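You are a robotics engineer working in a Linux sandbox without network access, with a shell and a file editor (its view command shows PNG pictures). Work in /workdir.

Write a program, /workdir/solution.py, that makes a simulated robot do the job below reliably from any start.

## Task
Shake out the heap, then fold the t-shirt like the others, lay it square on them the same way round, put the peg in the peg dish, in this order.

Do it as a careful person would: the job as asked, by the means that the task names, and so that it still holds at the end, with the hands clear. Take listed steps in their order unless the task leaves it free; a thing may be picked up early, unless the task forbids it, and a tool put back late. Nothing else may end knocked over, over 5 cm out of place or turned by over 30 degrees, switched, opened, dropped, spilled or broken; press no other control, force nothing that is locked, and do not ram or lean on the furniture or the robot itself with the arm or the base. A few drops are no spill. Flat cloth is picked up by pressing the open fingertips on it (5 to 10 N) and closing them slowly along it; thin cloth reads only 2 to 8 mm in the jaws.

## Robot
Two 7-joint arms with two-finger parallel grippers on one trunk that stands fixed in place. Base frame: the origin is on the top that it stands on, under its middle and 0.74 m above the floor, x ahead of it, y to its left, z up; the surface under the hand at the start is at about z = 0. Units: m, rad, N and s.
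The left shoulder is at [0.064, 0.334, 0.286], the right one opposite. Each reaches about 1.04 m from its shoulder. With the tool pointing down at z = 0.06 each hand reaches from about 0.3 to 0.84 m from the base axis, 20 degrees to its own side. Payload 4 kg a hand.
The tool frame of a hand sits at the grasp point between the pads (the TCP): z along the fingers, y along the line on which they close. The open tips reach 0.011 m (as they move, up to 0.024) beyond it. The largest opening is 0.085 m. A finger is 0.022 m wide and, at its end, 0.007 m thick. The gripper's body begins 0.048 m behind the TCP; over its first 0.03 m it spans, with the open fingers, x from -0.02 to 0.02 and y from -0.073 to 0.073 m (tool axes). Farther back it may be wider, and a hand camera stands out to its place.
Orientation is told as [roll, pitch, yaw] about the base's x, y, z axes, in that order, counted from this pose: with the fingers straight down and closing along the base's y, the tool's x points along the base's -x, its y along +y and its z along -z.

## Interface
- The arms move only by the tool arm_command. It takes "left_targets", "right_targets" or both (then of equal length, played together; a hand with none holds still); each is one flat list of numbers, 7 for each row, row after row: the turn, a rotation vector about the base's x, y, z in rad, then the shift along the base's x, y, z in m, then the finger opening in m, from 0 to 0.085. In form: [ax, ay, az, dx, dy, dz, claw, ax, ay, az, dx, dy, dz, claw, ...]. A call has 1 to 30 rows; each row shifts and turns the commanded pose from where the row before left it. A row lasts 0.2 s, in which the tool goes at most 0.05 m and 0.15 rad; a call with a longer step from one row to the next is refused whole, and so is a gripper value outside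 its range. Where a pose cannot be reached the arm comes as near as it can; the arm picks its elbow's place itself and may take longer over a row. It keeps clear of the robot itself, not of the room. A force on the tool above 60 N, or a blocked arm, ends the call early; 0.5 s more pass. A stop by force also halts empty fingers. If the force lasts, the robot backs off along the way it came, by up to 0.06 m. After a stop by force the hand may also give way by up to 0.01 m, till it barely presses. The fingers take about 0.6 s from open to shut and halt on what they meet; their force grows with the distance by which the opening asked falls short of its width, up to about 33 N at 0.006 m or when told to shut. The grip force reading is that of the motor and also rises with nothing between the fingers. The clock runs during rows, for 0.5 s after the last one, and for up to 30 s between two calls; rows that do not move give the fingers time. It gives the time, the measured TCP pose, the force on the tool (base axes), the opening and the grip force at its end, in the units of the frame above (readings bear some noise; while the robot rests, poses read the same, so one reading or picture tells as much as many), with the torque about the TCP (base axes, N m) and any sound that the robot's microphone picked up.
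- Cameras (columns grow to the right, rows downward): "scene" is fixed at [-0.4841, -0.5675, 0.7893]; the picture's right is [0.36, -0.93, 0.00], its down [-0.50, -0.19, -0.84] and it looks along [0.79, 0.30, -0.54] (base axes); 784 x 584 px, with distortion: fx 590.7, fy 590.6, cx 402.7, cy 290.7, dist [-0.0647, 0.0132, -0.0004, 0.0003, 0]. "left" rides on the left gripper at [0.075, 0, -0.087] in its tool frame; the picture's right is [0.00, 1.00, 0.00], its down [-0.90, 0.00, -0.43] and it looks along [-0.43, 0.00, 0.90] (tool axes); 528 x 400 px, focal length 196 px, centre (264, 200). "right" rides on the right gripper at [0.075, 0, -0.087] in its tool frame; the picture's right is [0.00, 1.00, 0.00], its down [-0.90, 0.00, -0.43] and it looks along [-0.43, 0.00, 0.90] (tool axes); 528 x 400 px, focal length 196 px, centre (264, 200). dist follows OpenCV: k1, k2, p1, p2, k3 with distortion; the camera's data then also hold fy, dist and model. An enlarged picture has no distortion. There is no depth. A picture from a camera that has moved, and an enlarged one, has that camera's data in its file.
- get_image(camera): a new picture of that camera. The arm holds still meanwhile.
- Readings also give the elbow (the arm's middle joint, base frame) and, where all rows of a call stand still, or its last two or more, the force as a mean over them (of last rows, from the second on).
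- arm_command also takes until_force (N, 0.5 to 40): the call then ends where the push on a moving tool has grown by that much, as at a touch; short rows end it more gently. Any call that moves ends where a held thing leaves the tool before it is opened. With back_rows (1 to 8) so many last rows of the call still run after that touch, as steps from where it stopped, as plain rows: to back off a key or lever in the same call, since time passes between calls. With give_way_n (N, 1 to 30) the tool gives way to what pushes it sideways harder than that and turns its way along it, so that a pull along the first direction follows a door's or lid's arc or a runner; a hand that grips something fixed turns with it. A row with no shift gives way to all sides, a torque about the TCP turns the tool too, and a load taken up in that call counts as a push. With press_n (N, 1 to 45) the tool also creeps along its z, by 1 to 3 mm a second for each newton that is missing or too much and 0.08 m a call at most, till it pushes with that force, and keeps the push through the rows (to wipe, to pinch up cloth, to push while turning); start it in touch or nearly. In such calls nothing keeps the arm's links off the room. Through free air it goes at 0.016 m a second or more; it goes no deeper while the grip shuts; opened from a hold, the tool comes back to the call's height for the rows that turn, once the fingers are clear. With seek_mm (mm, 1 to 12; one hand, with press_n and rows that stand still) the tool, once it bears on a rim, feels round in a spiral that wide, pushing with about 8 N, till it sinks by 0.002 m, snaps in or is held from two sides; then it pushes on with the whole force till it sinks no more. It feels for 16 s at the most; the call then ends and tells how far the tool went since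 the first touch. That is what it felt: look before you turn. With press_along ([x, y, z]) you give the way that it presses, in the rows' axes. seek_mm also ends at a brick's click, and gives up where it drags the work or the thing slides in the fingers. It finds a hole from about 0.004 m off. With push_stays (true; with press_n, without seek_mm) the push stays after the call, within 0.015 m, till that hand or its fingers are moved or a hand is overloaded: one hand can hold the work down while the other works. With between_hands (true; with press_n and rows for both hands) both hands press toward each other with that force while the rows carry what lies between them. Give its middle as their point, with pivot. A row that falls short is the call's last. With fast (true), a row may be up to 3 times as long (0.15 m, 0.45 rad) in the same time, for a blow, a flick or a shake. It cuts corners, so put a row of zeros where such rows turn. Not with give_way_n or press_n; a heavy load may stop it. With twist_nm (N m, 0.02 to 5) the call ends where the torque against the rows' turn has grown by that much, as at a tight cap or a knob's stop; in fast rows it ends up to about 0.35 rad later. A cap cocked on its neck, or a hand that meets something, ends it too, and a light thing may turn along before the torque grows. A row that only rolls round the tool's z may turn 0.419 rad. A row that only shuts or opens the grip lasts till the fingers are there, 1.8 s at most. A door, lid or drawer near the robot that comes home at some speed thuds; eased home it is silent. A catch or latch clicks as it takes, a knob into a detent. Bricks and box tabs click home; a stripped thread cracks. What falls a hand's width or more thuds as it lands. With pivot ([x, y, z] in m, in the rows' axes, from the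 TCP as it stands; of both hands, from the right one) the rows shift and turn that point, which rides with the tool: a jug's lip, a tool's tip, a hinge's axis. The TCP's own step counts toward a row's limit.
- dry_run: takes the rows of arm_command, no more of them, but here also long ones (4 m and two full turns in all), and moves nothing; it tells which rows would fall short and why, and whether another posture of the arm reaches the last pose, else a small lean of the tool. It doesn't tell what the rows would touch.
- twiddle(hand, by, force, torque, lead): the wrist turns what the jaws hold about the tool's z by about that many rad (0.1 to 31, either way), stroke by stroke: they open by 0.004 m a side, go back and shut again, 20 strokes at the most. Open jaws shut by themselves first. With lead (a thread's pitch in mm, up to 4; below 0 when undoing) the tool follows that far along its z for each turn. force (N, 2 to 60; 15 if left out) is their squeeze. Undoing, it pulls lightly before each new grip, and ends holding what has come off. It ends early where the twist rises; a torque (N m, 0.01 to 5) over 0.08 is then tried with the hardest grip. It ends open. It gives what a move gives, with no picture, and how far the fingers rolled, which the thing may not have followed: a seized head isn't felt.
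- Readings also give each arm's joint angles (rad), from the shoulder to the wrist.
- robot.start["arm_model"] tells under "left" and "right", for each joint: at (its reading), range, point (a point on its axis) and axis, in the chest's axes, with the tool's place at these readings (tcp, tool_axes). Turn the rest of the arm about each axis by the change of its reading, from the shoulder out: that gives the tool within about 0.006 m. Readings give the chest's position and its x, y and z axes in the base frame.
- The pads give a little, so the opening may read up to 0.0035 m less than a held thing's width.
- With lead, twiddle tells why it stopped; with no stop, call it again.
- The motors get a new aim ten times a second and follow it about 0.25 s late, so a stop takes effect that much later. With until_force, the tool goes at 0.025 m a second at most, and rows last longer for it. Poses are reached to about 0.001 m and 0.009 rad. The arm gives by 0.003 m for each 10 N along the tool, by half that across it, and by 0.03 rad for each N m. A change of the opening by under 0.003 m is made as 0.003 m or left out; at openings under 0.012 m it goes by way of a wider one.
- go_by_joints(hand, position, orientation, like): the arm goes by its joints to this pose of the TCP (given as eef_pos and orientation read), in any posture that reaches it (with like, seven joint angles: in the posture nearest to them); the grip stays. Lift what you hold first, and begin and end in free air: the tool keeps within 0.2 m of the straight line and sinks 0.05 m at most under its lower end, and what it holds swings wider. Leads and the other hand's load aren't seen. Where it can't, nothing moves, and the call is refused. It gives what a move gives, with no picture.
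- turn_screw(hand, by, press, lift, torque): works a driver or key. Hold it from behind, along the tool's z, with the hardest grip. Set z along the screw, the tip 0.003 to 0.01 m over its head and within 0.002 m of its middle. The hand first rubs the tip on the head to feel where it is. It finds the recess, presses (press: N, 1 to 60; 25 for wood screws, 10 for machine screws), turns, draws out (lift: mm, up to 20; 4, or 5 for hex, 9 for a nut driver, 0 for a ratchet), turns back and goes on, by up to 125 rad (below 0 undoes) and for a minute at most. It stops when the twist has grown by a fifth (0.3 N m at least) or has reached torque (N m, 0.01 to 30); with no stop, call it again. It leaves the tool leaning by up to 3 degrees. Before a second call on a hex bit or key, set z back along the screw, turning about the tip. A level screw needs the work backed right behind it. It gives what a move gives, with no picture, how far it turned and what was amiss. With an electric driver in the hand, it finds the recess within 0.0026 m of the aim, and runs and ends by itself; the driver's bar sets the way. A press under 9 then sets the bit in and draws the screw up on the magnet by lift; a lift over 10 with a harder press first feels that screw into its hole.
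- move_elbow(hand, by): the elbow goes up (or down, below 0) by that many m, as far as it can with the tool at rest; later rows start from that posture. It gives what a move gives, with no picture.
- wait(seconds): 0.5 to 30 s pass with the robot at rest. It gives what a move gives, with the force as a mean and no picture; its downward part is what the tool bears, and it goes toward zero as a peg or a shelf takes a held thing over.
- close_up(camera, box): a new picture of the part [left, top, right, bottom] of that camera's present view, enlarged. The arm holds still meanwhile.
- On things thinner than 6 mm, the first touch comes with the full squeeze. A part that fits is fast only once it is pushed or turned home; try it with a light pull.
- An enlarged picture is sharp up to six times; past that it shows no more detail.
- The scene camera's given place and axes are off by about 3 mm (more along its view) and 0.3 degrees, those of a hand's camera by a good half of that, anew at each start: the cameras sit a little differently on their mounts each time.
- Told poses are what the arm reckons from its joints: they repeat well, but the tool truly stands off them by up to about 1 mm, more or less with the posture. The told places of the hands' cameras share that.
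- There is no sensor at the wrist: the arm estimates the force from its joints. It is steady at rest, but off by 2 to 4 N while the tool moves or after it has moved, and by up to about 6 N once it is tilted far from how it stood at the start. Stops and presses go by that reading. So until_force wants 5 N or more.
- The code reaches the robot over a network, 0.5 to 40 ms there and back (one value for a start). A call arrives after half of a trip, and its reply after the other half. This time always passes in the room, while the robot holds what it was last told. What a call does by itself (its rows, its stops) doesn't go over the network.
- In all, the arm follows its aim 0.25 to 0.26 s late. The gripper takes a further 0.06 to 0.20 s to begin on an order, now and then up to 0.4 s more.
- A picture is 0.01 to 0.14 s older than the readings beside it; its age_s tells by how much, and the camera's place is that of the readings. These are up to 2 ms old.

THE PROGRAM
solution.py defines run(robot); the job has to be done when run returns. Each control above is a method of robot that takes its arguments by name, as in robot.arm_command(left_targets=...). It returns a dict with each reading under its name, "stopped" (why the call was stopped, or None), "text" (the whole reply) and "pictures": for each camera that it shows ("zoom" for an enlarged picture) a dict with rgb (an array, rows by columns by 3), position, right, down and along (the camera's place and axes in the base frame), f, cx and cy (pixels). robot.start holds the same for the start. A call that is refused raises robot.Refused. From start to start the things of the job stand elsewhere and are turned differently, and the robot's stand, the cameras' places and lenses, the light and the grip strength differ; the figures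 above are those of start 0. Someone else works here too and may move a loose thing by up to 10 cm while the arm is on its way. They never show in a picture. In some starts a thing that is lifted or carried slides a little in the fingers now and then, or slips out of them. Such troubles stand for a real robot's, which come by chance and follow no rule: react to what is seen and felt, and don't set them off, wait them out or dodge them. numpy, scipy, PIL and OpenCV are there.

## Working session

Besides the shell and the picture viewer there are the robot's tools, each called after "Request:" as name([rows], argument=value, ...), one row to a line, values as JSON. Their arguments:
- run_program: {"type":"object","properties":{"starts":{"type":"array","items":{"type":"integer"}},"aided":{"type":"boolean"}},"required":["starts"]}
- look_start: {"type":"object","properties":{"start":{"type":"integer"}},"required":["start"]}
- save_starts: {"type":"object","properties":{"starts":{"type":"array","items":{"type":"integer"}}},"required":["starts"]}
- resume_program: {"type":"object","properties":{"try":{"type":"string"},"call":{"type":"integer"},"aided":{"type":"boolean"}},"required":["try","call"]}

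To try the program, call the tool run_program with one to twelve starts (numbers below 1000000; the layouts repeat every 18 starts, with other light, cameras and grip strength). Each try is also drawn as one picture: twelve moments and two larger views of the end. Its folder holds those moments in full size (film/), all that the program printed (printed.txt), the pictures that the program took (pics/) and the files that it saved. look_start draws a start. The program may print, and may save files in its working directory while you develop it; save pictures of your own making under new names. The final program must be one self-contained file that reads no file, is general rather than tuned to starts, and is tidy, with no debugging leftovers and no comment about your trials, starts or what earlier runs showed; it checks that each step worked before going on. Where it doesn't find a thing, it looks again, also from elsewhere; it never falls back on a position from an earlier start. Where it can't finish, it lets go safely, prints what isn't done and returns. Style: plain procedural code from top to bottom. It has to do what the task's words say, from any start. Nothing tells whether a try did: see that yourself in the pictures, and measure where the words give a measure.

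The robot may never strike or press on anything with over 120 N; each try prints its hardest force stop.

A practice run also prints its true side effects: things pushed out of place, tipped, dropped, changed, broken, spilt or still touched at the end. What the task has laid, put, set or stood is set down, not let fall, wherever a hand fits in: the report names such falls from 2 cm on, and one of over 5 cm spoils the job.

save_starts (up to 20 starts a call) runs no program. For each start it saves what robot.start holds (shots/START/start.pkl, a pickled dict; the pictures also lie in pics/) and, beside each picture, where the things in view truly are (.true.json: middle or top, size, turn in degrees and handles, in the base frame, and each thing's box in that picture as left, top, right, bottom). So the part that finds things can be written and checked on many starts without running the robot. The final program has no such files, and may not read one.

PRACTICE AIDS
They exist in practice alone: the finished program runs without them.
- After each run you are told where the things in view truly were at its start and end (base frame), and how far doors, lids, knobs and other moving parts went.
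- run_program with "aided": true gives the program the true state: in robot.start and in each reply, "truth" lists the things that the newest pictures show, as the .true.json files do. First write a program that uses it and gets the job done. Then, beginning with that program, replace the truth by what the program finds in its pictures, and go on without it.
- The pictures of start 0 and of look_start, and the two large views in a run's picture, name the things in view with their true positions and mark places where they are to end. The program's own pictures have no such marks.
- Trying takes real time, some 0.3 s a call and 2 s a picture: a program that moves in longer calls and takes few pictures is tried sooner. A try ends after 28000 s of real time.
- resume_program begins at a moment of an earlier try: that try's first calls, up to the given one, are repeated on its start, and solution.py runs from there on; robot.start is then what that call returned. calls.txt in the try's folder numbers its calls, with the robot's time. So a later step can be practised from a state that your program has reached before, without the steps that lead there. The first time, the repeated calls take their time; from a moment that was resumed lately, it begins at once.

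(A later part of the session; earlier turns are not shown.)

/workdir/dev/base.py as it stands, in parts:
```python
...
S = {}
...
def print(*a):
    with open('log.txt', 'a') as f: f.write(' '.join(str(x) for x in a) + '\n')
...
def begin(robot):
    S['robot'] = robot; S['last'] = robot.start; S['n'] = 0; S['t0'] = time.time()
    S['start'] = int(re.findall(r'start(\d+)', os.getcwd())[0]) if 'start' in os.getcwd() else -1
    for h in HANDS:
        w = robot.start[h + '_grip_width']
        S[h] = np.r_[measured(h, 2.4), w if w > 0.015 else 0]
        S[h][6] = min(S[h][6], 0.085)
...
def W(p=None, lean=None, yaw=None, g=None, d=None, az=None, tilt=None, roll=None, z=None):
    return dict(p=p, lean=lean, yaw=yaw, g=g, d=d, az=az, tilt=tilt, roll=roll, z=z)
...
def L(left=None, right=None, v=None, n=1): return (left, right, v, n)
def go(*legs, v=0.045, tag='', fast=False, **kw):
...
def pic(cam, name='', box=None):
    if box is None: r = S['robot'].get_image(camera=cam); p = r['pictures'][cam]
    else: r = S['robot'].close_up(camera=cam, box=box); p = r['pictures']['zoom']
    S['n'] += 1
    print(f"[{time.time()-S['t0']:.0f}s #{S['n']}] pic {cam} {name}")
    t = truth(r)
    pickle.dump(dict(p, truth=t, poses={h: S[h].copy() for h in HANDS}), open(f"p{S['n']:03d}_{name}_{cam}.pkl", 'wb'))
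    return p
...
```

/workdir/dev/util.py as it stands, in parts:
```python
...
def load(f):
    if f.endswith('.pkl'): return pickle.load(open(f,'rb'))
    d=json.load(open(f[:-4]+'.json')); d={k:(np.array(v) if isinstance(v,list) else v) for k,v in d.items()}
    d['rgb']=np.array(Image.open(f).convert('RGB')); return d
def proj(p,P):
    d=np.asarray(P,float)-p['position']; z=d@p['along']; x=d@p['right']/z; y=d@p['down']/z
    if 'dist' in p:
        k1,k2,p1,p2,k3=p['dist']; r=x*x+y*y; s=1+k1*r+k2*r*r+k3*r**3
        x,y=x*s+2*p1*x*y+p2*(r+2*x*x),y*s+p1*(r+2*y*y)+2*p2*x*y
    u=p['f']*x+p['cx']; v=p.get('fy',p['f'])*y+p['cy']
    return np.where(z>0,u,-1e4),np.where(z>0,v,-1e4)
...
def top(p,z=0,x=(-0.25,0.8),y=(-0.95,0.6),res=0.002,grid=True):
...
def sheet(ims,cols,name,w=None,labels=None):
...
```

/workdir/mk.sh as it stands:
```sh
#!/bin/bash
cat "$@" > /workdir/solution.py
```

Request:
run_program(starts=[6,1,24,19,42,37], aided=true)

```text
start 6: the program ran to its end; ended at 55 s after 26 calls; force stops 0; side effects: none; picture: runs/005_start6/film.png
truly, at the start (base frame, m): blue work t-shirt middle [0.181, -0.065, 0.041], its own corners (two of the hem, then the upper outer ends) [[0.276, -0.053, 0.009], [0.173, -0.087, 0.001], [0.268, 0.042, 0.008], [0.256, -0.129, 0.001]], the middle of its top edge [0.076, -0.031, 0.004], 12% lying open; peg middle [0.458, -0.476, 0.009], turned 65.0 degrees; peg dish top [0.519, -0.608, 0.004], turned -118.0 degrees; peg dish middle [0.519, -0.608, 0.015], turned -118.0 degrees; folded work t-shirt middle [0.167, -0.575, 0.033], turned -92.0 degrees; folded work t-shirt middle [0.182, -0.576, 0.013], turned -94.0 degrees; shirt tray middle [0.173, -0.574, 0.013], turned -93.0 degrees
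truly, at the end (base frame, m): blue work t-shirt middle [0.287, 0.336, 0.054], its own corners (two of the hem, then the upper outer ends) [[0.25, 0.3, 0.002], [0.276, 0.386, 0.031], [0.347, 0.339, 0.139], [0.298, 0.384, 0.001]], the middle of its top edge [0.344, 0.282, 0.013], 11% lying open; peg middle [0.458, -0.476, 0.009], turned 65.0 degrees; peg dish top [0.519, -0.608, 0.004], turned -118.0 degrees; laundry tote middle [0.525, 0.46, 0.423], turned -88.0 degrees

start 1: the program ran to its end; ended at 51 s after 26 calls; force stops 0; side effects: none; picture: runs/005_start1/film.png
truly, at the start (base frame, m): blue work t-shirt middle [0.169, -0.035, 0.041], its own corners (two of the hem, then the upper outer ends) [[0.074, -0.047, 0.009], [0.177, -0.013, 0.001], [0.082, -0.142, 0.008], [0.094, 0.029, 0.001]], the middle of its top edge [0.275, -0.069, 0.004], 12% lying open; peg middle [0.437, -0.465, 0.009], turned -126.0 degrees; peg dish top [0.523, -0.579, 0.004], turned -96.0 degrees; peg dish middle [0.523, -0.579, 0.015], turned -96.0 degrees; folded work t-shirt middle [0.165, -0.577, 0.033], turned -91.0 degrees; folded work t-shirt middle [0.18, -0.575, 0.013], turned -92.0 degrees; shirt tray middle [0.171, -0.575, 0.013], turned -91.0 degrees
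truly, at the end (base frame, m): blue work t-shirt middle [0.287, 0.293, 0.044], its own corners (two of the hem, then the upper outer ends) [[0.188, 0.245, 0.043], [0.246, 0.186, 0.002], [0.25, 0.29, 0.001], [0.442, 0.289, 0.025]], the middle of its top edge [0.224, 0.34, 0.048], 14% lying open; peg middle [0.437, -0.465, 0.009], turned -126.0 degrees; peg dish top [0.523, -0.579, 0.004], turned -96.0 degrees; laundry tote middle [0.51, 0.455, 0.423], turned -90.0 degrees

start 24: the program ran to its end; ended at 63 s after 26 calls; force stops 0; side effects: none; picture: runs/005_start24/film.png
truly, at the start (base frame, m): blue work t-shirt middle [0.181, -0.065, 0.041], its own corners (two of the hem, then the upper outer ends) [[0.276, -0.053, 0.009], [0.173, -0.087, 0.001], [0.268, 0.042, 0.008], [0.256, -0.129, 0.001]], the middle of its top edge [0.075, -0.031, 0.004], 12% lying open; peg middle [0.458, -0.476, 0.009], turned 65.0 degrees; peg dish top [0.519, -0.608, 0.004], turned -118.0 degrees; folded work t-shirt middle [0.167, -0.575, 0.033], turned -92.0 degrees; peg dish middle [0.519, -0.608, 0.015], turned -118.0 degrees; folded work t-shirt middle [0.182, -0.576, 0.013], turned -94.0 degrees; shirt tray middle [0.172, -0.574, 0.013], turned -93.0 degrees
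truly, at the end (base frame, m): blue work t-shirt middle [0.551, -0.155, 0.011], its own corners (two of the hem, then the upper outer ends) [[0.639, -0.367, 0.002], [0.513, 0.067, 0.002], [0.349, 0.12, 0.005], [0.486, -0.335, 0.036]], the middle of its top edge [0.358, -0.254, 0.002], 51% lying open; peg middle [0.458, -0.476, 0.009], turned 65.0 degrees; peg dish top [0.519, -0.608, 0.004], turned -118.0 degrees; laundry tote middle [0.525, 0.46, 0.423], turned -88.0 degrees

start 19: the program ran to its end; ended at 61 s after 26 calls; force stops 0; side effects: none; picture: runs/005_start19/film.png
truly, at the start (base frame, m): blue work t-shirt middle [0.169, -0.035, 0.041], its own corners (two of the hem, then the upper outer ends) [[0.074, -0.047, 0.009], [0.177, -0.013, 0.001], [0.082, -0.142, 0.008], [0.094, 0.029, 0.001]], the middle of its top edge [0.275, -0.069, 0.004], 12% lying open; peg middle [0.437, -0.465, 0.009], turned -126.0 degrees; peg dish top [0.523, -0.579, 0.004], turned -96.0 degrees; peg dish middle [0.523, -0.579, 0.015], turned -96.0 degrees; folded work t-shirt middle [0.165, -0.577, 0.033], turned -91.0 degrees; folded work t-shirt middle [0.18, -0.575, 0.013], turned -92.0 degrees; shirt tray middle [0.171, -0.575, 0.013], turned -91.0 degrees
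truly, at the end (base frame, m): blue work t-shirt middle [0.428, 0.185, 0.02], its own corners (two of the hem, then the upper outer ends) [[0.225, 0.13, 0.002], [0.307, 0.172, 0.001], [0.622, 0.195, 0.028], [0.628, 0.217, 0.041]], the middle of its top edge [0.4, 0.338, 0.006], 27% lying open; peg middle [0.437, -0.465, 0.009], turned -126.0 degrees; peg dish top [0.523, -0.579, 0.004], turned -96.0 degrees; laundry tote middle [0.516, 0.455, 0.423], turned -90.0 degrees

start 42: the program ran to its end; ended at 52 s after 26 calls; force stops 1, the hardest at 60 N; side effects: none; picture: runs/005_start42/film.png
truly, at the start (base frame, m): blue work t-shirt middle [0.181, -0.065, 0.041], its own corners (two of the hem, then the upper outer ends) [[0.276, -0.053, 0.009], [0.173, -0.087, 0.001], [0.268, 0.042, 0.008], [0.256, -0.129, 0.001]], the middle of its top edge [0.076, -0.031, 0.004], 12% lying open; peg middle [0.458, -0.476, 0.009], turned 65.0 degrees; peg dish top [0.519, -0.608, 0.004], turned -118.0 degrees; peg dish middle [0.519, -0.608, 0.015], turned -118.0 degrees; folded work t-shirt middle [0.167, -0.575, 0.033], turned -92.0 degrees; folded work t-shirt middle [0.182, -0.576, 0.013], turned -94.0 degrees; shirt tray middle [0.173, -0.574, 0.013], turned -93.0 degrees
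truly, at the end (base frame, m): blue work t-shirt middle [0.43, -0.083, 0.012], its own corners (two of the hem, then the upper outer ends) [[0.406, -0.37, 0.007], [0.461, -0.326, 0.002], [0.56, 0.199, 0.007], [0.215, -0.147, 0.003]], the middle of its top edge [0.345, 0.15, 0.01], 61% lying open; peg middle [0.458, -0.476, 0.009], turned 65.0 degrees; peg dish top [0.519, -0.608, 0.004], turned -118.0 degrees; laundry tote middle [0.525, 0.46, 0.423], turned -88.0 degrees

start 37: the program ran to its end; ended at 60 s after 26 calls; force stops 0; side effects: none; picture: runs/005_start37/film.png
truly, at the start (base frame, m): blue work t-shirt middle [0.169, -0.035, 0.041], its own corners (two of the hem, then the upper outer ends) [[0.074, -0.047, 0.009], [0.177, -0.013, 0.001], [0.082, -0.142, 0.008], [0.095, 0.029, 0.001]], the middle of its top edge [0.274, -0.069, 0.004], 12% lying open; peg middle [0.437, -0.465, 0.009], turned -126.0 degrees; peg dish top [0.522, -0.579, 0.004], turned -96.0 degrees; peg dish middle [0.522, -0.579, 0.015], turned -96.0 degrees; folded work t-shirt middle [0.165, -0.577, 0.033], turned -91.0 degrees; folded work t-shirt middle [0.18, -0.575, 0.013], turned -92.0 degrees; shirt tray middle [0.171, -0.575, 0.013], turned -91.0 degrees
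truly, at the end (base frame, m): blue work t-shirt middle [0.503, -0.123, 0.007], its own corners (two of the hem, then the upper outer ends) [[0.378, -0.238, 0.007], [0.57, -0.51, 0.012], [0.288, -0.244, 0.001], [0.591, 0.232, 0.026]], the middle of its top edge [0.355, 0.099, 0.002], 60% lying open; peg middle [0.437, -0.465, 0.009], turned -126.0 degrees; peg dish top [0.522, -0.579, 0.004], turned -96.0 degrees; laundry tote middle [0.522, 0.456, 0.423], turned -90.0 degrees
```

```bash
cd /workdir/dev; python3 -c "
from util import *
ims=[];lab=[]
for s in (24,42,37):
    for pat in ('stretched_scene','laid_right','laid_left'):
      for f in sorted(glob.glob(f'../runs/005_start{s}/p0*{pat}.pkl')):
        ims.append(load(f)['rgb']);lab.append(f[8:])
sheet(ims,3,'../v/m.png',w=528,labels=lab)
"; for s in 6 1 19 24 42 37; do echo == $s; grep -E "^\[.*(grab|level|over|stretch|lay)|!!|corners [0-9]|dist" -A1 ../runs/005_start$s/log.txt | grep -v "^--" | sed -e 's/q=.*//' -e 's/F=[^w]*//' | cut -c1-150 | tail -n +9| grep -v "T {" | head -$([ $s = 6 ] && echo 30 || echo 0); grep '!!' ../runs/005_start$s/log.txt | cut -c1-200; tail -2 ../runs/005_start$s/log.txt | head -1; done
```

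```text
== 6
[421s #10] pic scene level
[498s t=25.7 #11] over stop=None 
     l [ 0.42  -0.05   1.05   1.254 -1.307  2.338] w=0.0021 f=41.7 
corners 2 0
[522s t=27.5 #14] pre stop=None 
[565s t=31.4 #16] grab stop=None 
     r [ 0.458 -0.015  0.275  0.436  0.343  3.812] w=0.0 f=34.0 
dist 0.7775803173949299
[612s t=35.4 #17] level stop=None 
     l [ 0.25   0.251  0.799  1.075 -0.999  2.395] w=0.0021 f=41.7 
[614s #18] pic scene level
[642s t=39.9 #19] stretch stop=None 
     l [ 0.249  0.331  0.799  1.075 -0.999  2.395] w=0.0021 f=42.2 
[644s #20] pic scene stretched
[771s t=50.3 #21] lay stop=None 
     l [ 0.347  0.33   0.198  0.476 -0.007  3.137] w=0.0021 f=42.4 
     !! left hand out of reach, approached as far as the arm can row 25 (row 25: joint 4 at its end (1 is at the shoulder); short by 0.032 m and 0.052
[806s t=52.3 #22] open stop=None 
     !! left hand out of reach, approached as far as the arm can row 6 (row 6: the arm would meet the robot's body; short by 0.021 m and 0.035 rad)
[813s #24] pic right laid
     !! left hand out of reach, approached as far as the arm can row 25 (row 25: joint 4 at its end (1 is at the shoulder); short by 0.032 m and 0.052 rad)
     !! left hand out of reach, approached as far as the arm can row 6 (row 6: the arm would meet the robot's body; short by 0.021 m and 0.035 rad)
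[816s #26] pic scene laid
== 1
     !! left hand out of reach, approached as far as the arm can row 22 (row 22: joint 4 at its end (1 is at the shoulder); short by 0.011 m and 0.017 rad)
[803s #26] pic scene laid
== 19
     !! the left forearm leant on something, up to 64 N 
     !! hardest press of base, trunk or arm so far 101 N
     !! stops so far 1
     !! stopped in row 27 (left hand) the arm was blocked (upper arm on something outside); the commanded pose is now the measured one
     !! right hand out of reach, approached as far as the arm can row 7 (row 7: joint 4 at its end (1 is at the shoulder); short by 0.034 m and 0.0 rad)
     !! hardest press of base, trunk or arm so far 101 N
     !! stops so far 1
     !! hardest press of base, trunk or arm so far 101 N
     !! stops so far 1
[915s #26] pic scene laid
== 24
     !! stopped in row 2 (right hand) the force on the tool changed by as much as was asked; the commanded pose now lies on the row's line, as far along as the tool got
     !! right hand out of reach, approached as far as the arm can row 6 (row 6: joint 3, 4 at its end (1 is at the shoulder); short by 0.021 m and 0.0 rad)
[956s #26] pic scene laid
== 42
     !! the left forearm leant on something, up to 44 N 
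     !! hardest press of base, trunk or arm so far 31 N
     !! stops so far 1
     !! stopped in row 26 (left hand) the arm was blocked (forearm on something outside); the commanded pose is now the measured one
     !! the left forearm leant on something, up to 18 N 
     !! hardest press of base, trunk or arm so far 31 N
     !! stops so far 2, the hardest at 60 N
     !! stopped in row 2 (left hand) the force on the tool passed its limit at 60 N (the readings are from after the stop); the commanded pose is now the measured one
     !! the left forearm leant on something, up to 10 N 
     !! hardest press of base, trunk or arm so far 31 N
     !! stops so far 2, the hardest at 60 N
[811s #26] pic scene laid
== 37
     !! the left forearm leant on something, up to 43 N 
     !! stops so far 1
     !! stopped in row 27 (left hand) the arm was blocked (forearm on something outside); the commanded pose is now the measured one
     !! left hand out of reach, approached as far as the arm can row 7 (row 7: joint 4 at its end (1 is at the shoulder); short by 0.036 m and 0.0 rad)
     !! the left upper arm leant on something, up to 69 N 
     !! hardest press of base, trunk or arm so far 69 N
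     !! stops so far 2
     !! stopped in row 7 (left hand) the arm was blocked (upper arm on something outside); the commanded pose is now the measured one
     !! the left upper arm leant on something, up to 11 N 
     !! hardest press of base, trunk or arm so far 69 N
     !! stops so far 2
[882s #26] pic scene laid
```

View /workdir/v/m.png

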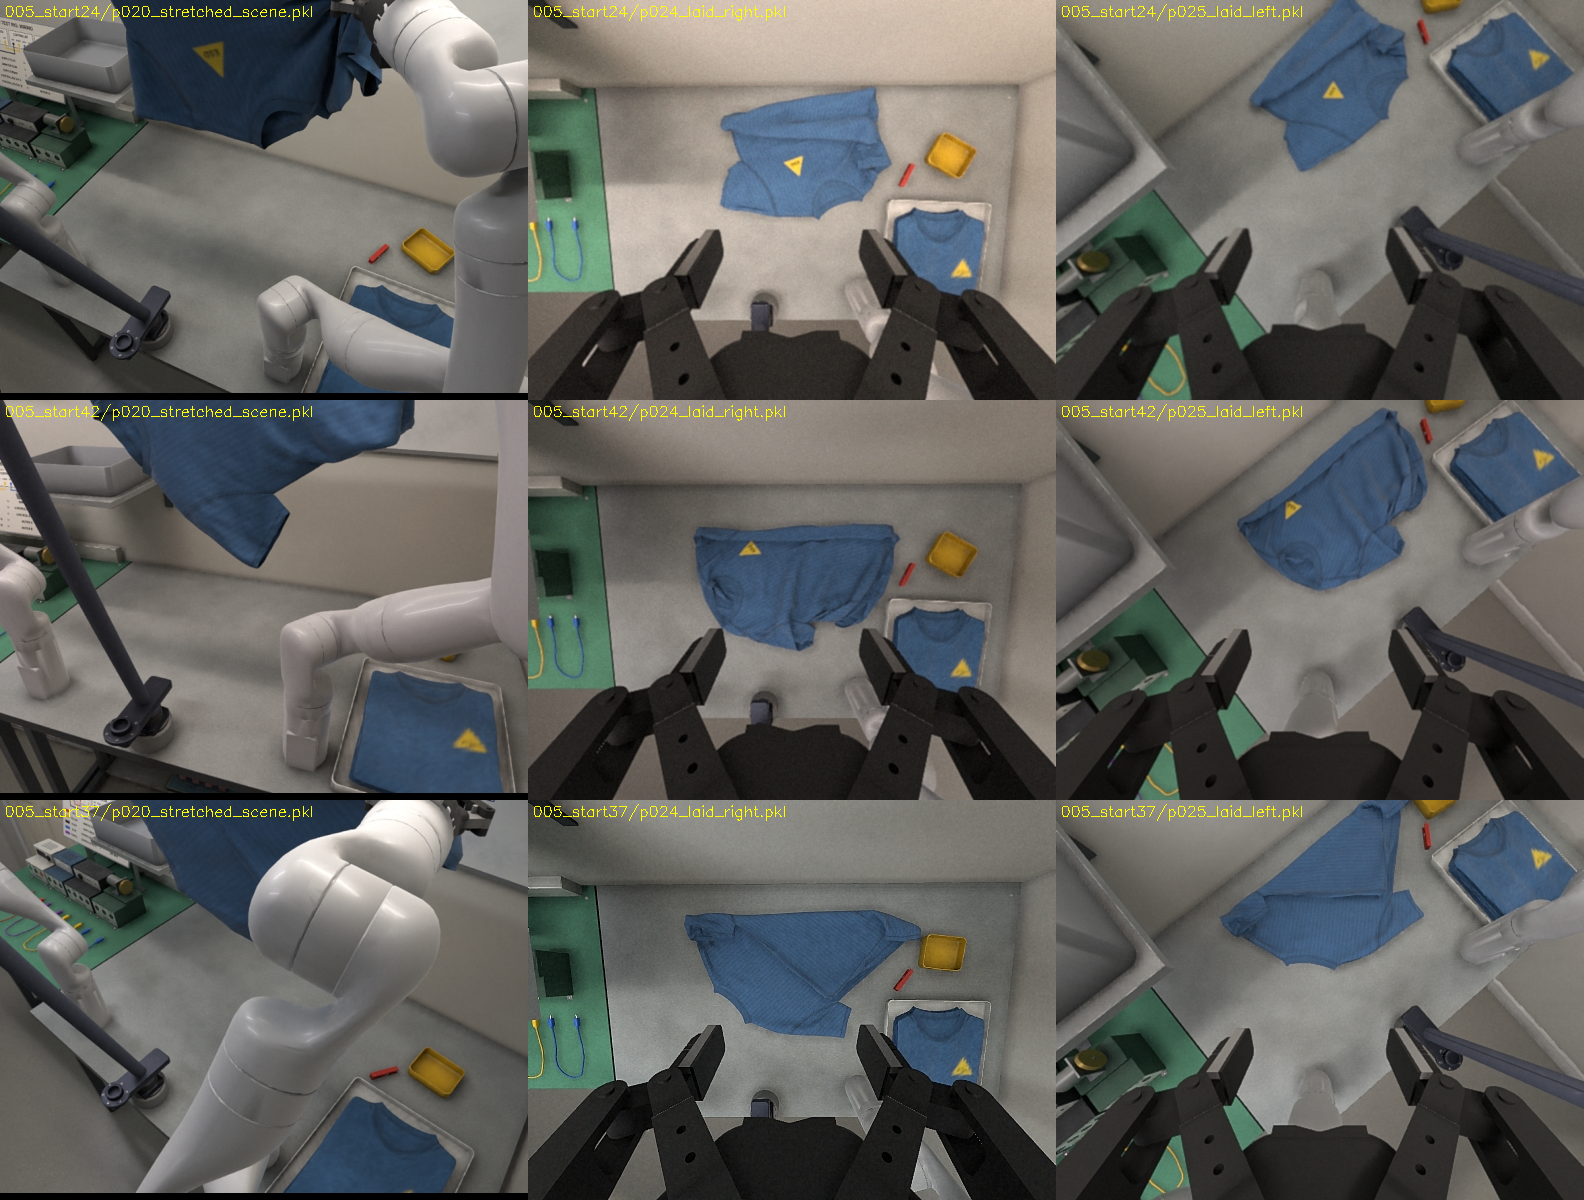

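```bash
cd /workdir/dev; python3 -c "
from util import *
ims=[];lab=[]
for s in (24,42,37):
    p=load(f'../runs/005_start{s}/p024_laid_right.pkl')
    im=top(p,z=0.003,x=(0.1,0.78),y=(-0.56,0.3),res=0.0015)
    for k,c in enumerate(p['truth']['own_corners']+[p['truth']['neck']]):
        cv2.putText(im,str(k),(int((0.3-c[1])/0.0015),int((0.78-c[0])/0.0015)),0,0.6,(255,0,0),2); cv2.circle(im,(int((0.3-c[1])/0.0015),int((0.78-c[0])/0.0015)),3,(255,0,0),-1)
    ims.append(im);lab.append(s)
for s in (6,1,19,24,42,37):
    ims.append(load(f'../runs/005_start{s}/p015_pre_right.pkl')['rgb']);lab.append(s)
sheet(ims,3,'../v/m.png',labels=lab)
"; for s in 6 1 19 24 42 37; do echo == $s; grep -E "#(3|4|7|9|12|16|19)\]" -A1 ../runs/005_start$s/log.txt | grep -v "^--" | sed -e 's/q=.*//' -e 's/F=[^w]*//' -e "s/'centre.*own_corners//" -e "s/'lies_open.*neck//" -e 's/stop=None//' | paste - - | cut -c1-190;  done
```

```text
== 6
[138s t=11.4 #3] grab  	     r [ 0.191 -0.066  0.101 -0.005 -0.006  4.279] w=0.0084 f=41.0 
[258s t=14.4 #4] lift  	     r [ 0.42  -0.1    1.     1.383  0.883  3.709] w=0.008 f=39.0 
[306s #7] pic left pre	     T {': [[0.551, -0.1, 0.823], [0.498, 0.005, 0.781], [0.419, -0.033, 0.603], [0.507, -0.113, 0.68]], ': [0.406, -0.106, 0.658]}
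[418s t=22.3 #9] level  	     l [ 0.42   0.054  0.8    1.107 -0.853  2.485] w=0.0021 f=41.8 
[499s #12] pic right hang	     T {': [[0.455, -0.014, 0.257], [0.505, -0.107, 0.505], [0.443, -0.079, 1.045], [0.517, -0.079, 0.352]], ': [0.407, -0.089, 0.687]}
[565s t=31.4 #16] grab  	     r [ 0.458 -0.015  0.275  0.436  0.343  3.812] w=0.0 f=34.0 
[642s t=39.9 #19] stretch  	     l [ 0.249  0.331  0.799  1.075 -0.999  2.395] w=0.0021 f=42.2 
== 1
[151s t=12.1 #3] grab  	     r [ 0.179 -0.036  0.102 -0.01  -0.006  4.353] w=0.0052 f=42.9 
[273s t=15.5 #4] lift  	     r [ 0.42  -0.101  1.     1.385  0.883  3.706] w=0.0052 f=43.0 
[302s #7] pic left pre	     T {': [[0.428, -0.072, 0.728], [0.474, -0.098, 0.698], [0.503, -0.127, 0.686], [0.421, -0.026, 0.676]], ': [0.566, -0.086, 0.761]}
[418s t=22.7 #9] level  	     l [ 0.419  0.023  0.8    1.062 -0.906  2.434] w=0.0032 f=42.9 
[499s #12] pic right hang	     T {': [[0.381, -0.076, 0.567], [0.42, -0.211, 0.351], [0.412, -0.149, 0.432], [0.437, -0.066, 1.033]], ': [0.449, -0.025, 0.746]}
[562s t=31.1 #16] grab  	     r [ 0.418 -0.233  0.375  0.804  0.221  3.408] w=0.0 f=34.0 
[632s t=37.5 #19] stretch  	     l [ 0.25   0.296  0.8    0.909 -1.148  2.246] w=0.0032 f=43.1 
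== 19
[124s t=11.0 #3] grab  	     r [ 0.179 -0.036  0.101 -0.003 -0.001  4.353] w=0.006 f=17.6 
[230s t=13.9 #4] lift  	     r [ 0.421 -0.101  1.     1.377  0.875  3.706] w=0.006 f=16.6 
[295s #7] pic left pre	     T {': [[0.428, -0.069, 0.728], [0.462, -0.143, 0.684], [0.487, -0.126, 0.678], [0.436, -0.031, 0.677]], ': [0.562, -0.098, 0.756]}
[547s t=26.1 #9] level  	     l [ 0.42   0.021  0.799  1.056 -0.909  2.433] w=0.0027 f=5.2 
[609s #12] pic right hang	     T {': [[0.428, -0.169, 0.575], [0.546, -0.089, 0.52], [0.435, -0.072, 1.046], [0.421, -0.048, 1.067]], ': [0.415, -0.015, 0.779]}
[654s t=33.8 #16] grab  	     r [ 0.43  -0.164  0.595  1.141  0.517  3.562] w=0.0 f=18.5 
[751s t=40.9 #19] stretch  	     l [ 0.251  0.192  0.8    0.489 -1.278  1.944] w=0.0027 f=4.9 
== 24
[137s t=10.7 #3] grab  	     r [ 0.191 -0.065  0.101 -0.002  0.003  4.278] w=0.0094 f=30.7 
[289s t=14.4 #4] lift  	     r [ 0.421 -0.1    1.     1.384  0.884  3.705] w=0.0086 f=28.8 
[336s #7] pic left pre	     T {': [[0.537, -0.106, 0.819], [0.519, -0.011, 0.793], [0.423, -0.036, 0.604], [0.505, -0.121, 0.68]], ': [0.409, -0.107, 0.659]}
[472s t=21.7 #9] level  	     l [ 0.421 -0.009  0.8    1.019 -0.958  2.387] w=0.0032 f=31.0 
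[582s #12] pic right hang	     T {': [[0.439, -0.076, 0.591], [0.468, -0.02, 0.92], [0.461, 0.0, 0.763], [0.355, -0.022, 0.418]], ': [0.465, -0.147, 0.599]}
[688s t=35.7 #16] grab  	     r [ 0.443 -0.072  0.611  1.019  0.678  3.726] w=0.0072 f=9.0 
[787s t=41.0 #19] stretch stop=stopped in row 2 (right hand): the force on the tool changed by as much as was asked; the commanded pose now lies on the row's line, as far along as the tool g
== 42
[118s t=10.0 #3] grab  	     r [ 0.191 -0.065  0.102  0.004 -0.004  4.279] w=0.0089 f=34.1 
[243s t=12.9 #4] lift  	     r [ 0.42  -0.1    0.999  1.372  0.883  3.714] w=0.0081 f=33.4 
[301s #7] pic left pre	     T {': [[0.561, -0.071, 0.802], [0.465, -0.1, 0.839], [0.506, -0.071, 0.662], [0.526, -0.101, 0.683]], ': [0.395, -0.12, 0.664]}
[431s t=21.2 #9] level  	     l [ 0.42   0.035  0.8    1.08  -0.891  2.452] w=0.0022 f=34.0 
[502s #12] pic right hang	     T {': [[0.393, -0.096, 0.326], [0.42, -0.065, 0.534], [0.49, -0.078, 1.04], [0.483, -0.13, 0.487]], ': [0.494, -0.038, 0.824]}
[565s t=29.2 #16] grab  	     r [ 0.486 -0.14   0.505  0.956  0.426  3.559] w=0.0022 f=33.8 
[633s t=35.9 #19] stretch  	     l [ 0.251  0.229  0.8    0.616 -1.253  2.026] w=0.0019 f=33.3 
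== 37
[128s t=11.2 #3] grab  	     r [ 0.179 -0.036  0.102 -0.003  0.003  4.353] w=0.0053 f=45.3 
[265s t=14.1 #4] lift  	     r [ 0.42  -0.1    1.     1.369  0.891  3.719] w=0.0053 f=44.7 
[308s #7] pic left pre	     T {': [[0.431, -0.075, 0.729], [0.456, -0.153, 0.685], [0.49, -0.131, 0.686], [0.428, -0.027, 0.677]], ': [0.564, -0.095, 0.762]}
[432s t=21.9 #9] level  	     l [ 0.42   0.027  0.8    1.059 -0.902  2.436] w=0.0024 f=44.9 
[520s #12] pic right hang	     T {': [[0.321, -0.128, 0.571], [0.425, -0.245, 0.368], [0.377, -0.161, 0.459], [0.435, -0.066, 1.037]], ': [0.454, -0.018, 0.77]}
[626s t=34.4 #16] grab  	     r [ 0.382 -0.159  0.479  0.955  0.513  3.636] w=0.0029 f=16.9 
[694s t=40.2 #19] stretch  	     l [ 0.25   0.242  0.8    0.671 -1.227  2.068] w=0.0024 f=44.1 
```

View /workdir/v/m.png

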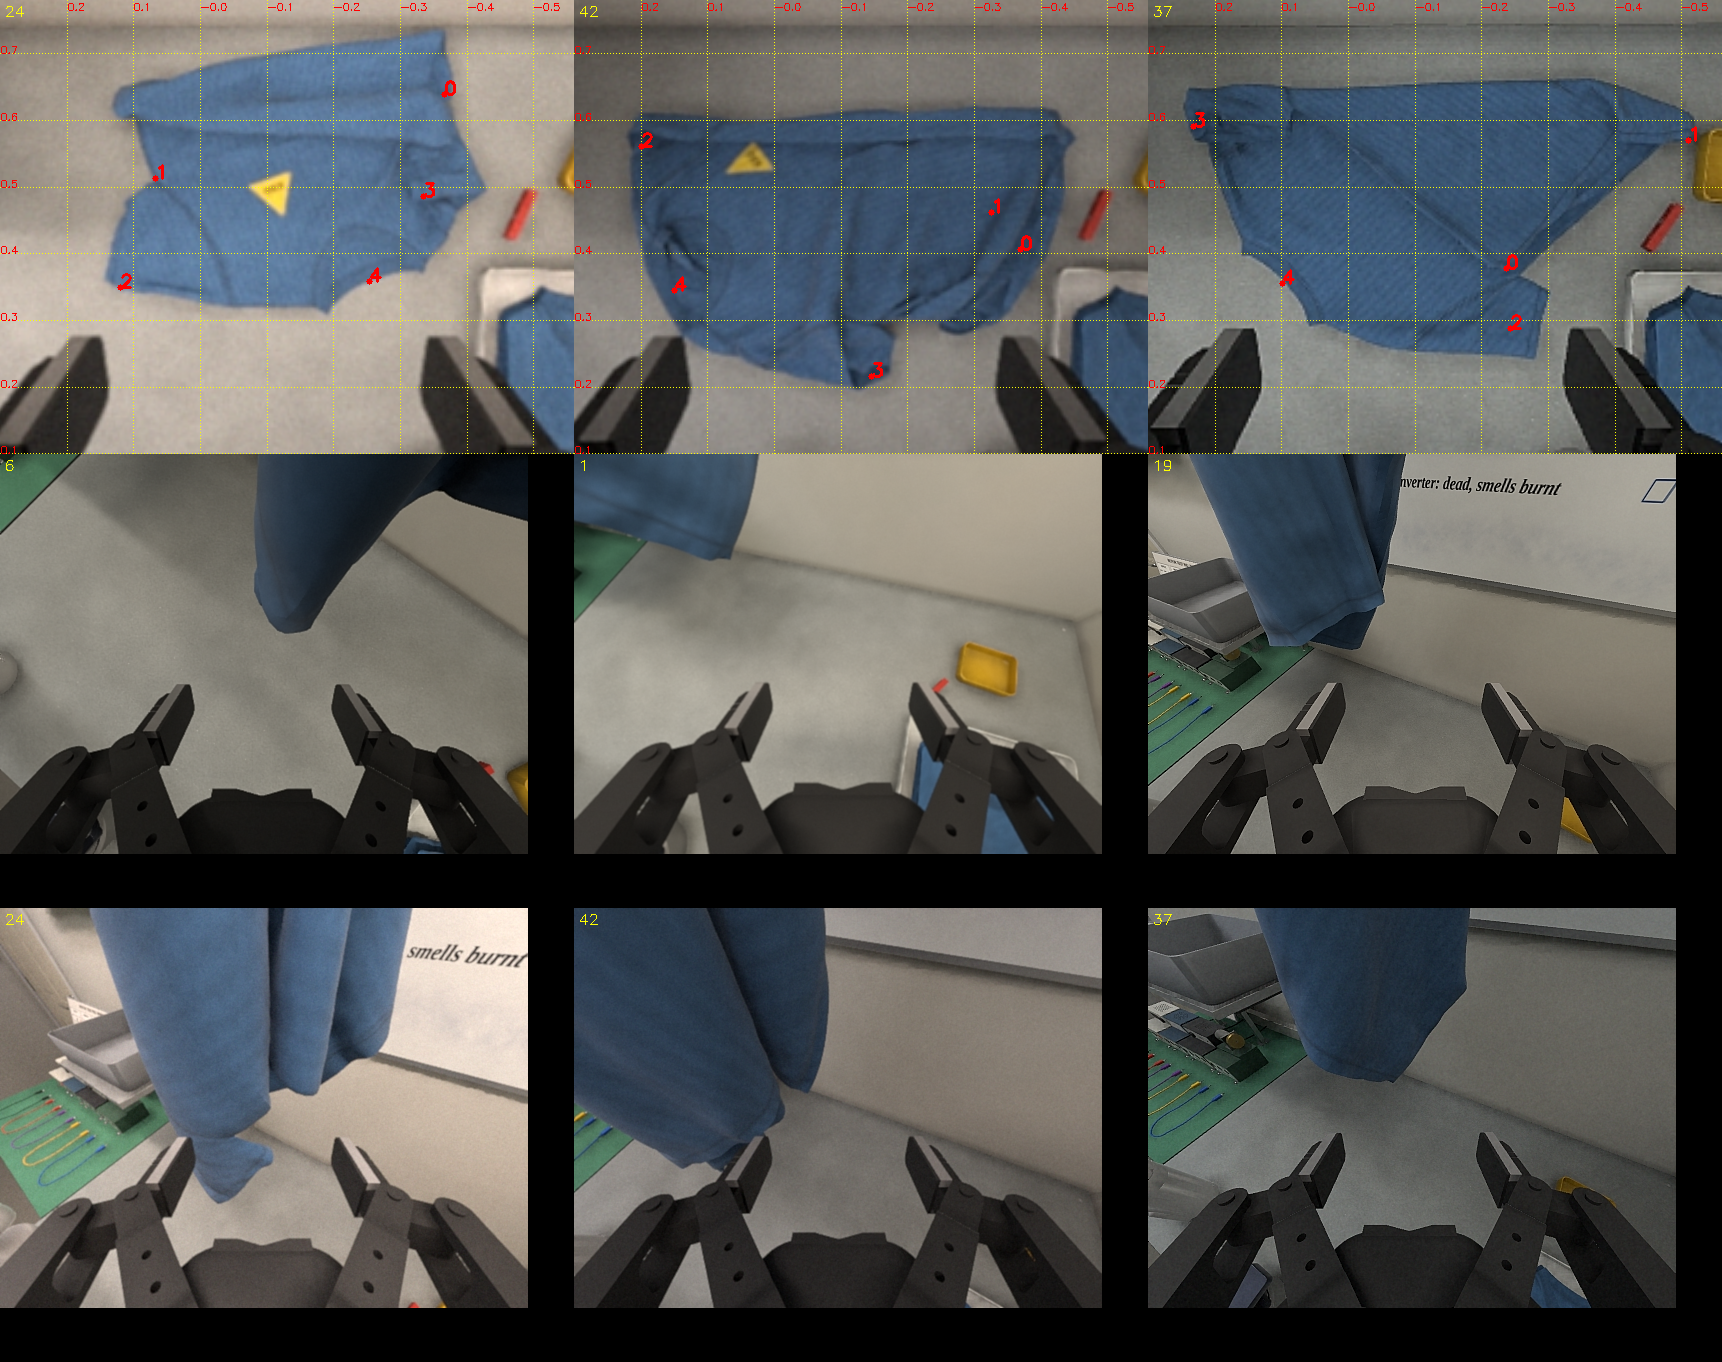

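```bash
cd /workdir/dev; python3 -c "
from util import *
ims=[]
for s,box in ((0,(40,40,340,240)),(7,(60,20,360,220)),(12,(0,60,300,260)),(9,(0,30,300,230))):
    p=load(f'../shots/{s}/pics/000_scene.png'); im=cv2.resize(p['rgb'][box[1]:box[3],box[0]:box[2]],None,fx=2.5,fy=2.5,interpolation=cv2.INTER_CUBIC)
    dx=-0.1 if s in (9,12) else 0
    for z in (0.38,):
      P=np.array([[0.375,0.18,z],[0.74,0.18,z],[0.74,0.53,z],[0.375,0.53,z]])+[dx,0,0]
      u,v=proj(p,P); cv2.polylines(im,[np.c_[(u-box[0])*2.5,(v-box[1])*2.5].astype('i4')],True,(255,0,0),1)
    ims.append(im)
for s in (6,12):
    p=load(f'../shots/{s}/pics/000_scene.png'); im=p['rgb'].copy()
    for z in np.arange(0,1.01,0.1):
        u,v=proj(p,[0,0,z]); cv2.circle(im,(int(u),int(v)),2,(255,0,0),-1)
    ims.append(im[:500,:750])
sheet(ims,2,'../v/m.png')
"
```

```text
(no output)
```

View /workdir/v/m.png

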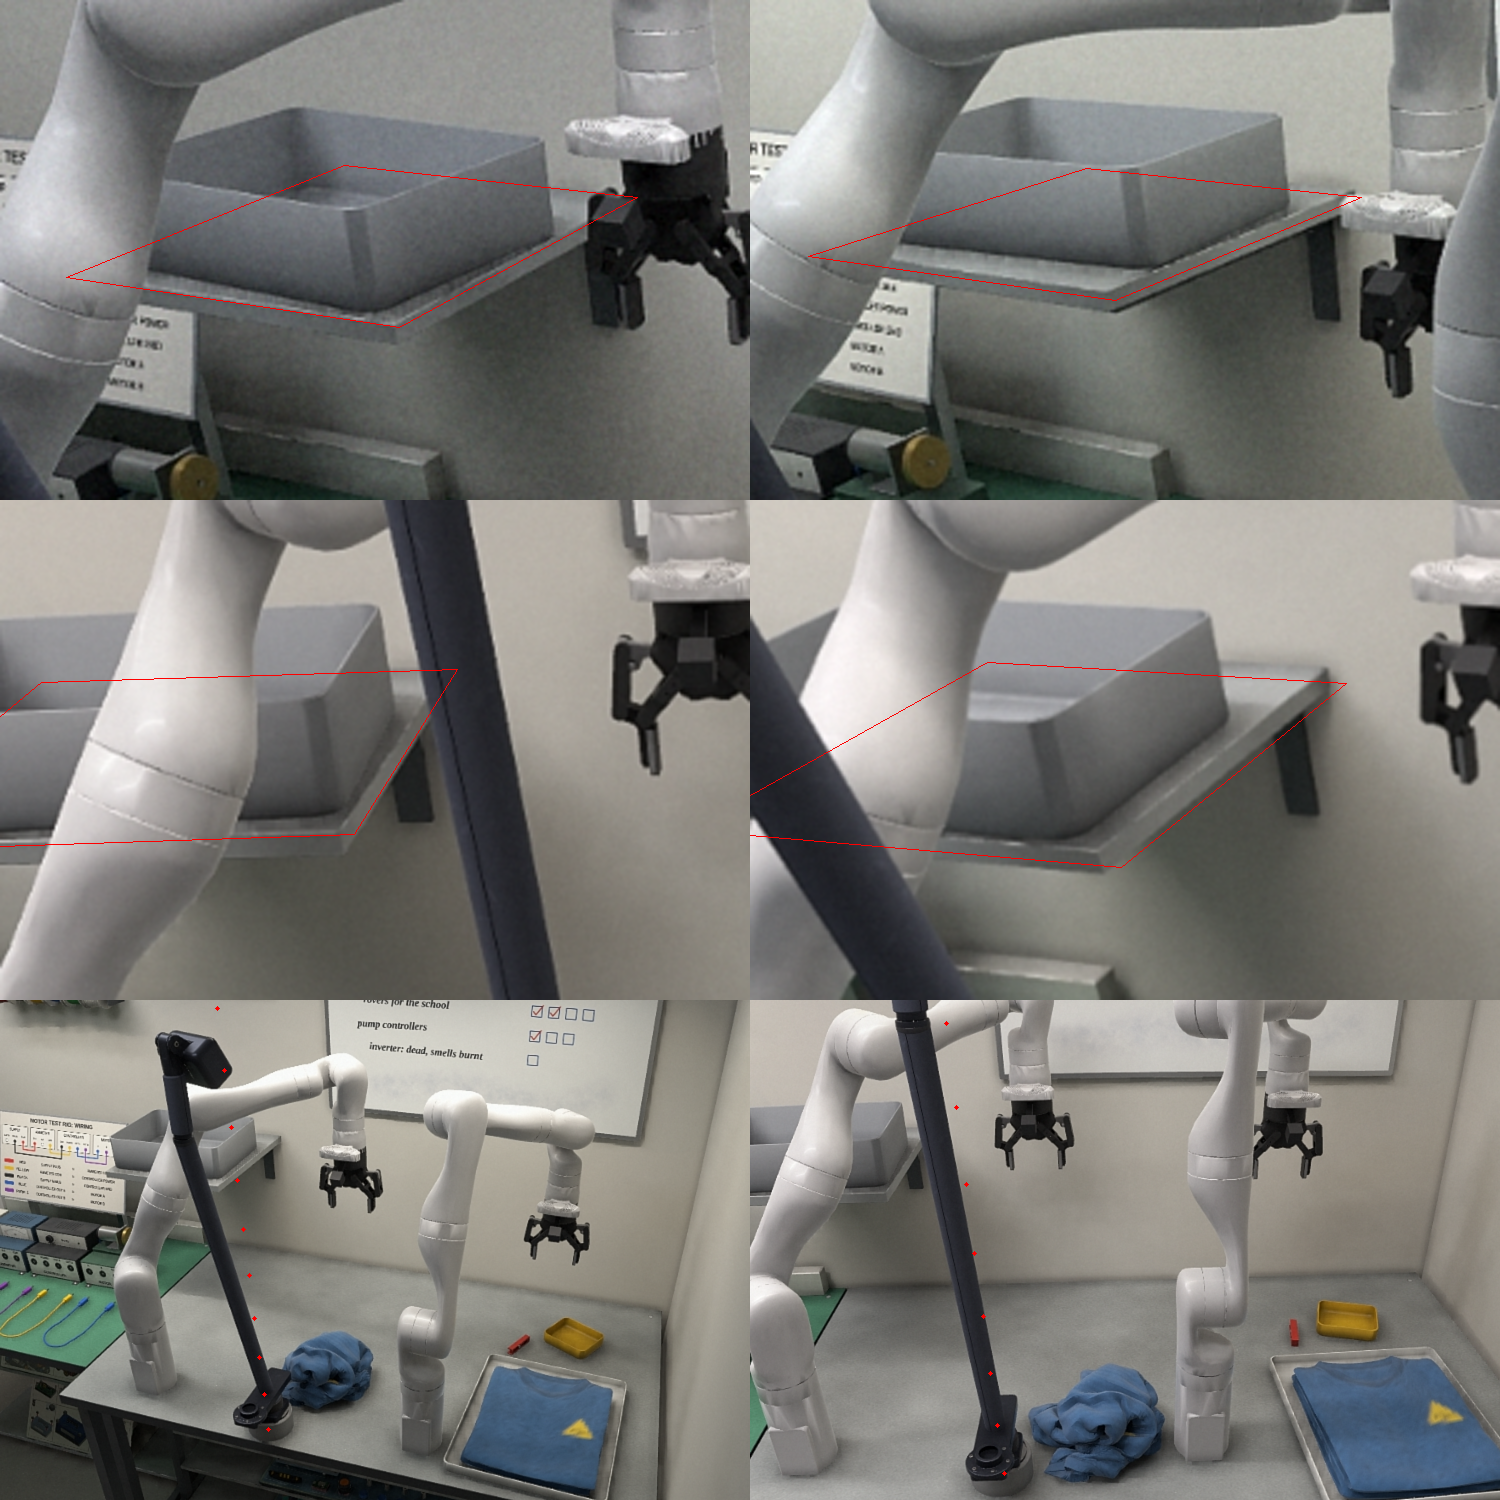

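```bash
cd /workdir; cat > dev/e4.py <<'EOF'
def run(robot):
    begin(robot)
    var = S['start'] // 18
    yl = -0.535 if S['start'] % 18 == 12 else -0.45
    yr = yl - 0.25
    go(L(W([0.35, 0.0, 0.45], yaw=2.3), W([0.4, -0.4, 0.4], yaw=3.0)), v=0.1, fast=True, tag='turn')
    go(L(W([0.4, -0.1, 0.3], az=-70, tilt=35), W([0.4, -0.35, 0.3], az=0, tilt=0)), v=0.1, fast=True, tag='a')
    go(L(W([0.38, yl, 0.45], az=-80, tilt=65), W([0.38, yr, 0.45], az=-30, tilt=10)), v=0.07, fast=True, tag='b')
    for x, az in ((0.25, -90), (0.15, -110), (0.1, -120), (0.05, -130), (0.0, -140), (-0.05, -148), (-0.1, -150)):
        r = go(L(W([x, yl, 0.42], az=az + (0 if yl < -0.5 else -10), tilt=[80, 65][var]), W([x, yr, 0.42], az=-60, tilt=[0, 15][var])), tag=f'x{x}')
        if any('out of reach' in k for k in r) or r['stopped']: break
    pic('scene', 'back')
    go(L(W([0.3, yl, 0.42], az=-90, tilt=70), W([0.3, yr, 0.42], az=-30, tilt=10)), tag='fw')
    go(L(W([0.25, yl, 0.1], az=-85, tilt=55), W([0.25, yr, 0.1], az=-30, tilt=10)), tag='down')
    pic('scene', 'down')
    go(L(W([0.45, yl, 0.45], az=-80, tilt=75), W([0.45, yr, 0.45], az=-30, tilt=10)), tag='up')
    go(L(W([0.1, yl, 0.45], az=-120, tilt=80), W([0.1, yr, 0.45], az=-60, tilt=10)), v=0.12, fast=True, tag='swing3')
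    go(L(W([0.45, yl, 0.45], az=-80, tilt=75), W([0.45, yr, 0.45], az=-30, tilt=10)), tag='up')
    go(L(W([0.1, yl, 0.45], az=-120, tilt=80), W([0.1, yr, 0.45], az=-60, tilt=10)), v=0.09, fast=True, tag='swing4')
    r = robot.dry_run(left_targets=[0, 0, 0, -0.2, 0, 0, 0.085]); print(r['text'])
    go(L(W([0.45, yl, 0.45], az=-80, tilt=75), W([0.45, yr, 0.45], az=-30, tilt=10)), tag='up')
    go(L(W([0.25, 0.1, 0.5], az=-50, tilt=20), W([0.3, yl - 0.12, 0.35], az=-0, tilt=0)), tag='view')
    pic('right', 'pile'); pic('right', 'pilezoom', box=[110, 20, 420, 255])
    go(L(None, W([0.42, yl + 0.1, 0.15], az=-130, tilt=50, roll=0)), tag='side')
    pic('right', 'pileside', box=[60, 0, 460, 300])
EOF
./mk.sh dev/base.py dev/e4.py
```

```text
(no output)
```

Request:
run_program(starts=[12,6,30])

```text
start 12: the program ran to its end; ended at 41 s after 22 calls; force stops 0; side effects: none; picture: runs/006_start12/film.png
truly, at the start (base frame, m): blue work t-shirt middle [0.081, -0.165, 0.041], its own corners (two of the hem, then the upper outer ends) [[0.176, -0.153, 0.009], [0.073, -0.187, 0.001], [0.168, -0.058, 0.008], [0.156, -0.229, 0.001]], the middle of its top edge [-0.025, -0.131, 0.004], 12% lying open; peg middle [0.38, -0.563, 0.009], turned -100.0 degrees; peg dish top [0.41, -0.684, 0.004], turned -106.0 degrees; peg dish middle [0.41, -0.684, 0.015], turned -106.0 degrees; laundry tote middle [0.415, 0.355, 0.423], turned -87.0 degrees
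truly, at the end (base frame, m): blue work t-shirt middle [0.081, -0.165, 0.041], its own corners (two of the hem, then the upper outer ends) [[0.176, -0.153, 0.009], [0.073, -0.187, 0.001], [0.168, -0.058, 0.008], [0.156, -0.229, 0.001]], the middle of its top edge [-0.025, -0.131, 0.004], 12% lying open; peg middle [0.38, -0.563, 0.009], turned -100.0 degrees; peg dish top [0.41, -0.684, 0.004], turned -106.0 degrees; peg dish middle [0.41, -0.684, 0.015], turned -106.0 degrees; laundry tote middle [0.415, 0.355, 0.423], turned -87.0 degrees; folded work t-shirt middle [0.076, -0.665, 0.033], turned -87.0 degrees; folded work t-shirt middle [0.089, -0.659, 0.013], turned -89.0 degrees; shirt tray middle [0.081, -0.662, 0.013], turned -88.0 degrees

start 6: the program ran to its end; ended at 41 s after 21 calls; force stops 0; side effects: none; picture: runs/006_start6/film.png
truly, at the start (base frame, m): blue work t-shirt middle [0.181, -0.065, 0.041], its own corners (two of the hem, then the upper outer ends) [[0.276, -0.053, 0.009], [0.173, -0.087, 0.001], [0.268, 0.042, 0.008], [0.256, -0.129, 0.001]], the middle of its top edge [0.076, -0.031, 0.004], 12% lying open; peg middle [0.458, -0.476, 0.009], turned 65.0 degrees; peg dish top [0.519, -0.608, 0.004], turned -118.0 degrees; peg dish middle [0.519, -0.608, 0.015], turned -118.0 degrees; folded work t-shirt middle [0.167, -0.575, 0.033], turned -92.0 degrees; folded work t-shirt middle [0.182, -0.576, 0.013], turned -94.0 degrees; shirt tray middle [0.173, -0.574, 0.013], turned -93.0 degrees
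truly, at the end (base frame, m): blue work t-shirt middle [0.181, -0.065, 0.041], its own corners (two of the hem, then the upper outer ends) [[0.276, -0.053, 0.009], [0.173, -0.087, 0.001], [0.268, 0.042, 0.008], [0.256, -0.129, 0.001]], the middle of its top edge [0.076, -0.031, 0.004], 12% lying open; peg middle [0.458, -0.476, 0.009], turned 65.0 degrees; peg dish top [0.519, -0.608, 0.004], turned -118.0 degrees; peg dish middle [0.519, -0.608, 0.015], turned -118.0 degrees; folded work t-shirt middle [0.167, -0.575, 0.033], turned -92.0 degrees; folded work t-shirt middle [0.182, -0.576, 0.013], turned -94.0 degrees; shirt tray middle [0.173, -0.574, 0.013], turned -93.0 degrees

start 30: the program ran to its end; ended at 42 s after 23 calls; force stops 0; side effects: none; picture: runs/006_start30/film.png
truly, at the start (base frame, m): blue work t-shirt middle [0.081, -0.165, 0.041], its own corners (two of the hem, then the upper outer ends) [[0.176, -0.153, 0.009], [0.073, -0.187, 0.001], [0.168, -0.058, 0.008], [0.156, -0.229, 0.001]], the middle of its top edge [-0.024, -0.131, 0.004], 12% lying open; peg middle [0.38, -0.563, 0.009], turned -100.0 degrees; peg dish top [0.41, -0.684, 0.004], turned -106.0 degrees; peg dish middle [0.41, -0.684, 0.015], turned -106.0 degrees; laundry tote middle [0.414, 0.355, 0.423], turned -87.0 degrees
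truly, at the end (base frame, m): blue work t-shirt middle [0.081, -0.165, 0.041], its own corners (two of the hem, then the upper outer ends) [[0.176, -0.153, 0.009], [0.073, -0.187, 0.001], [0.168, -0.058, 0.008], [0.156, -0.229, 0.001]], the middle of its top edge [-0.024, -0.131, 0.004], 12% lying open; peg middle [0.38, -0.563, 0.009], turned -100.0 degrees; peg dish top [0.41, -0.684, 0.004], turned -106.0 degrees; peg dish middle [0.41, -0.684, 0.015], turned -106.0 degrees; laundry tote middle [0.414, 0.355, 0.423], turned -87.0 degrees; folded work t-shirt middle [0.076, -0.665, 0.033], turned -87.0 degrees; folded work t-shirt middle [0.089, -0.659, 0.013], turned -89.0 degrees; shirt tray middle [0.081, -0.662, 0.013], turned -88.0 degrees
```

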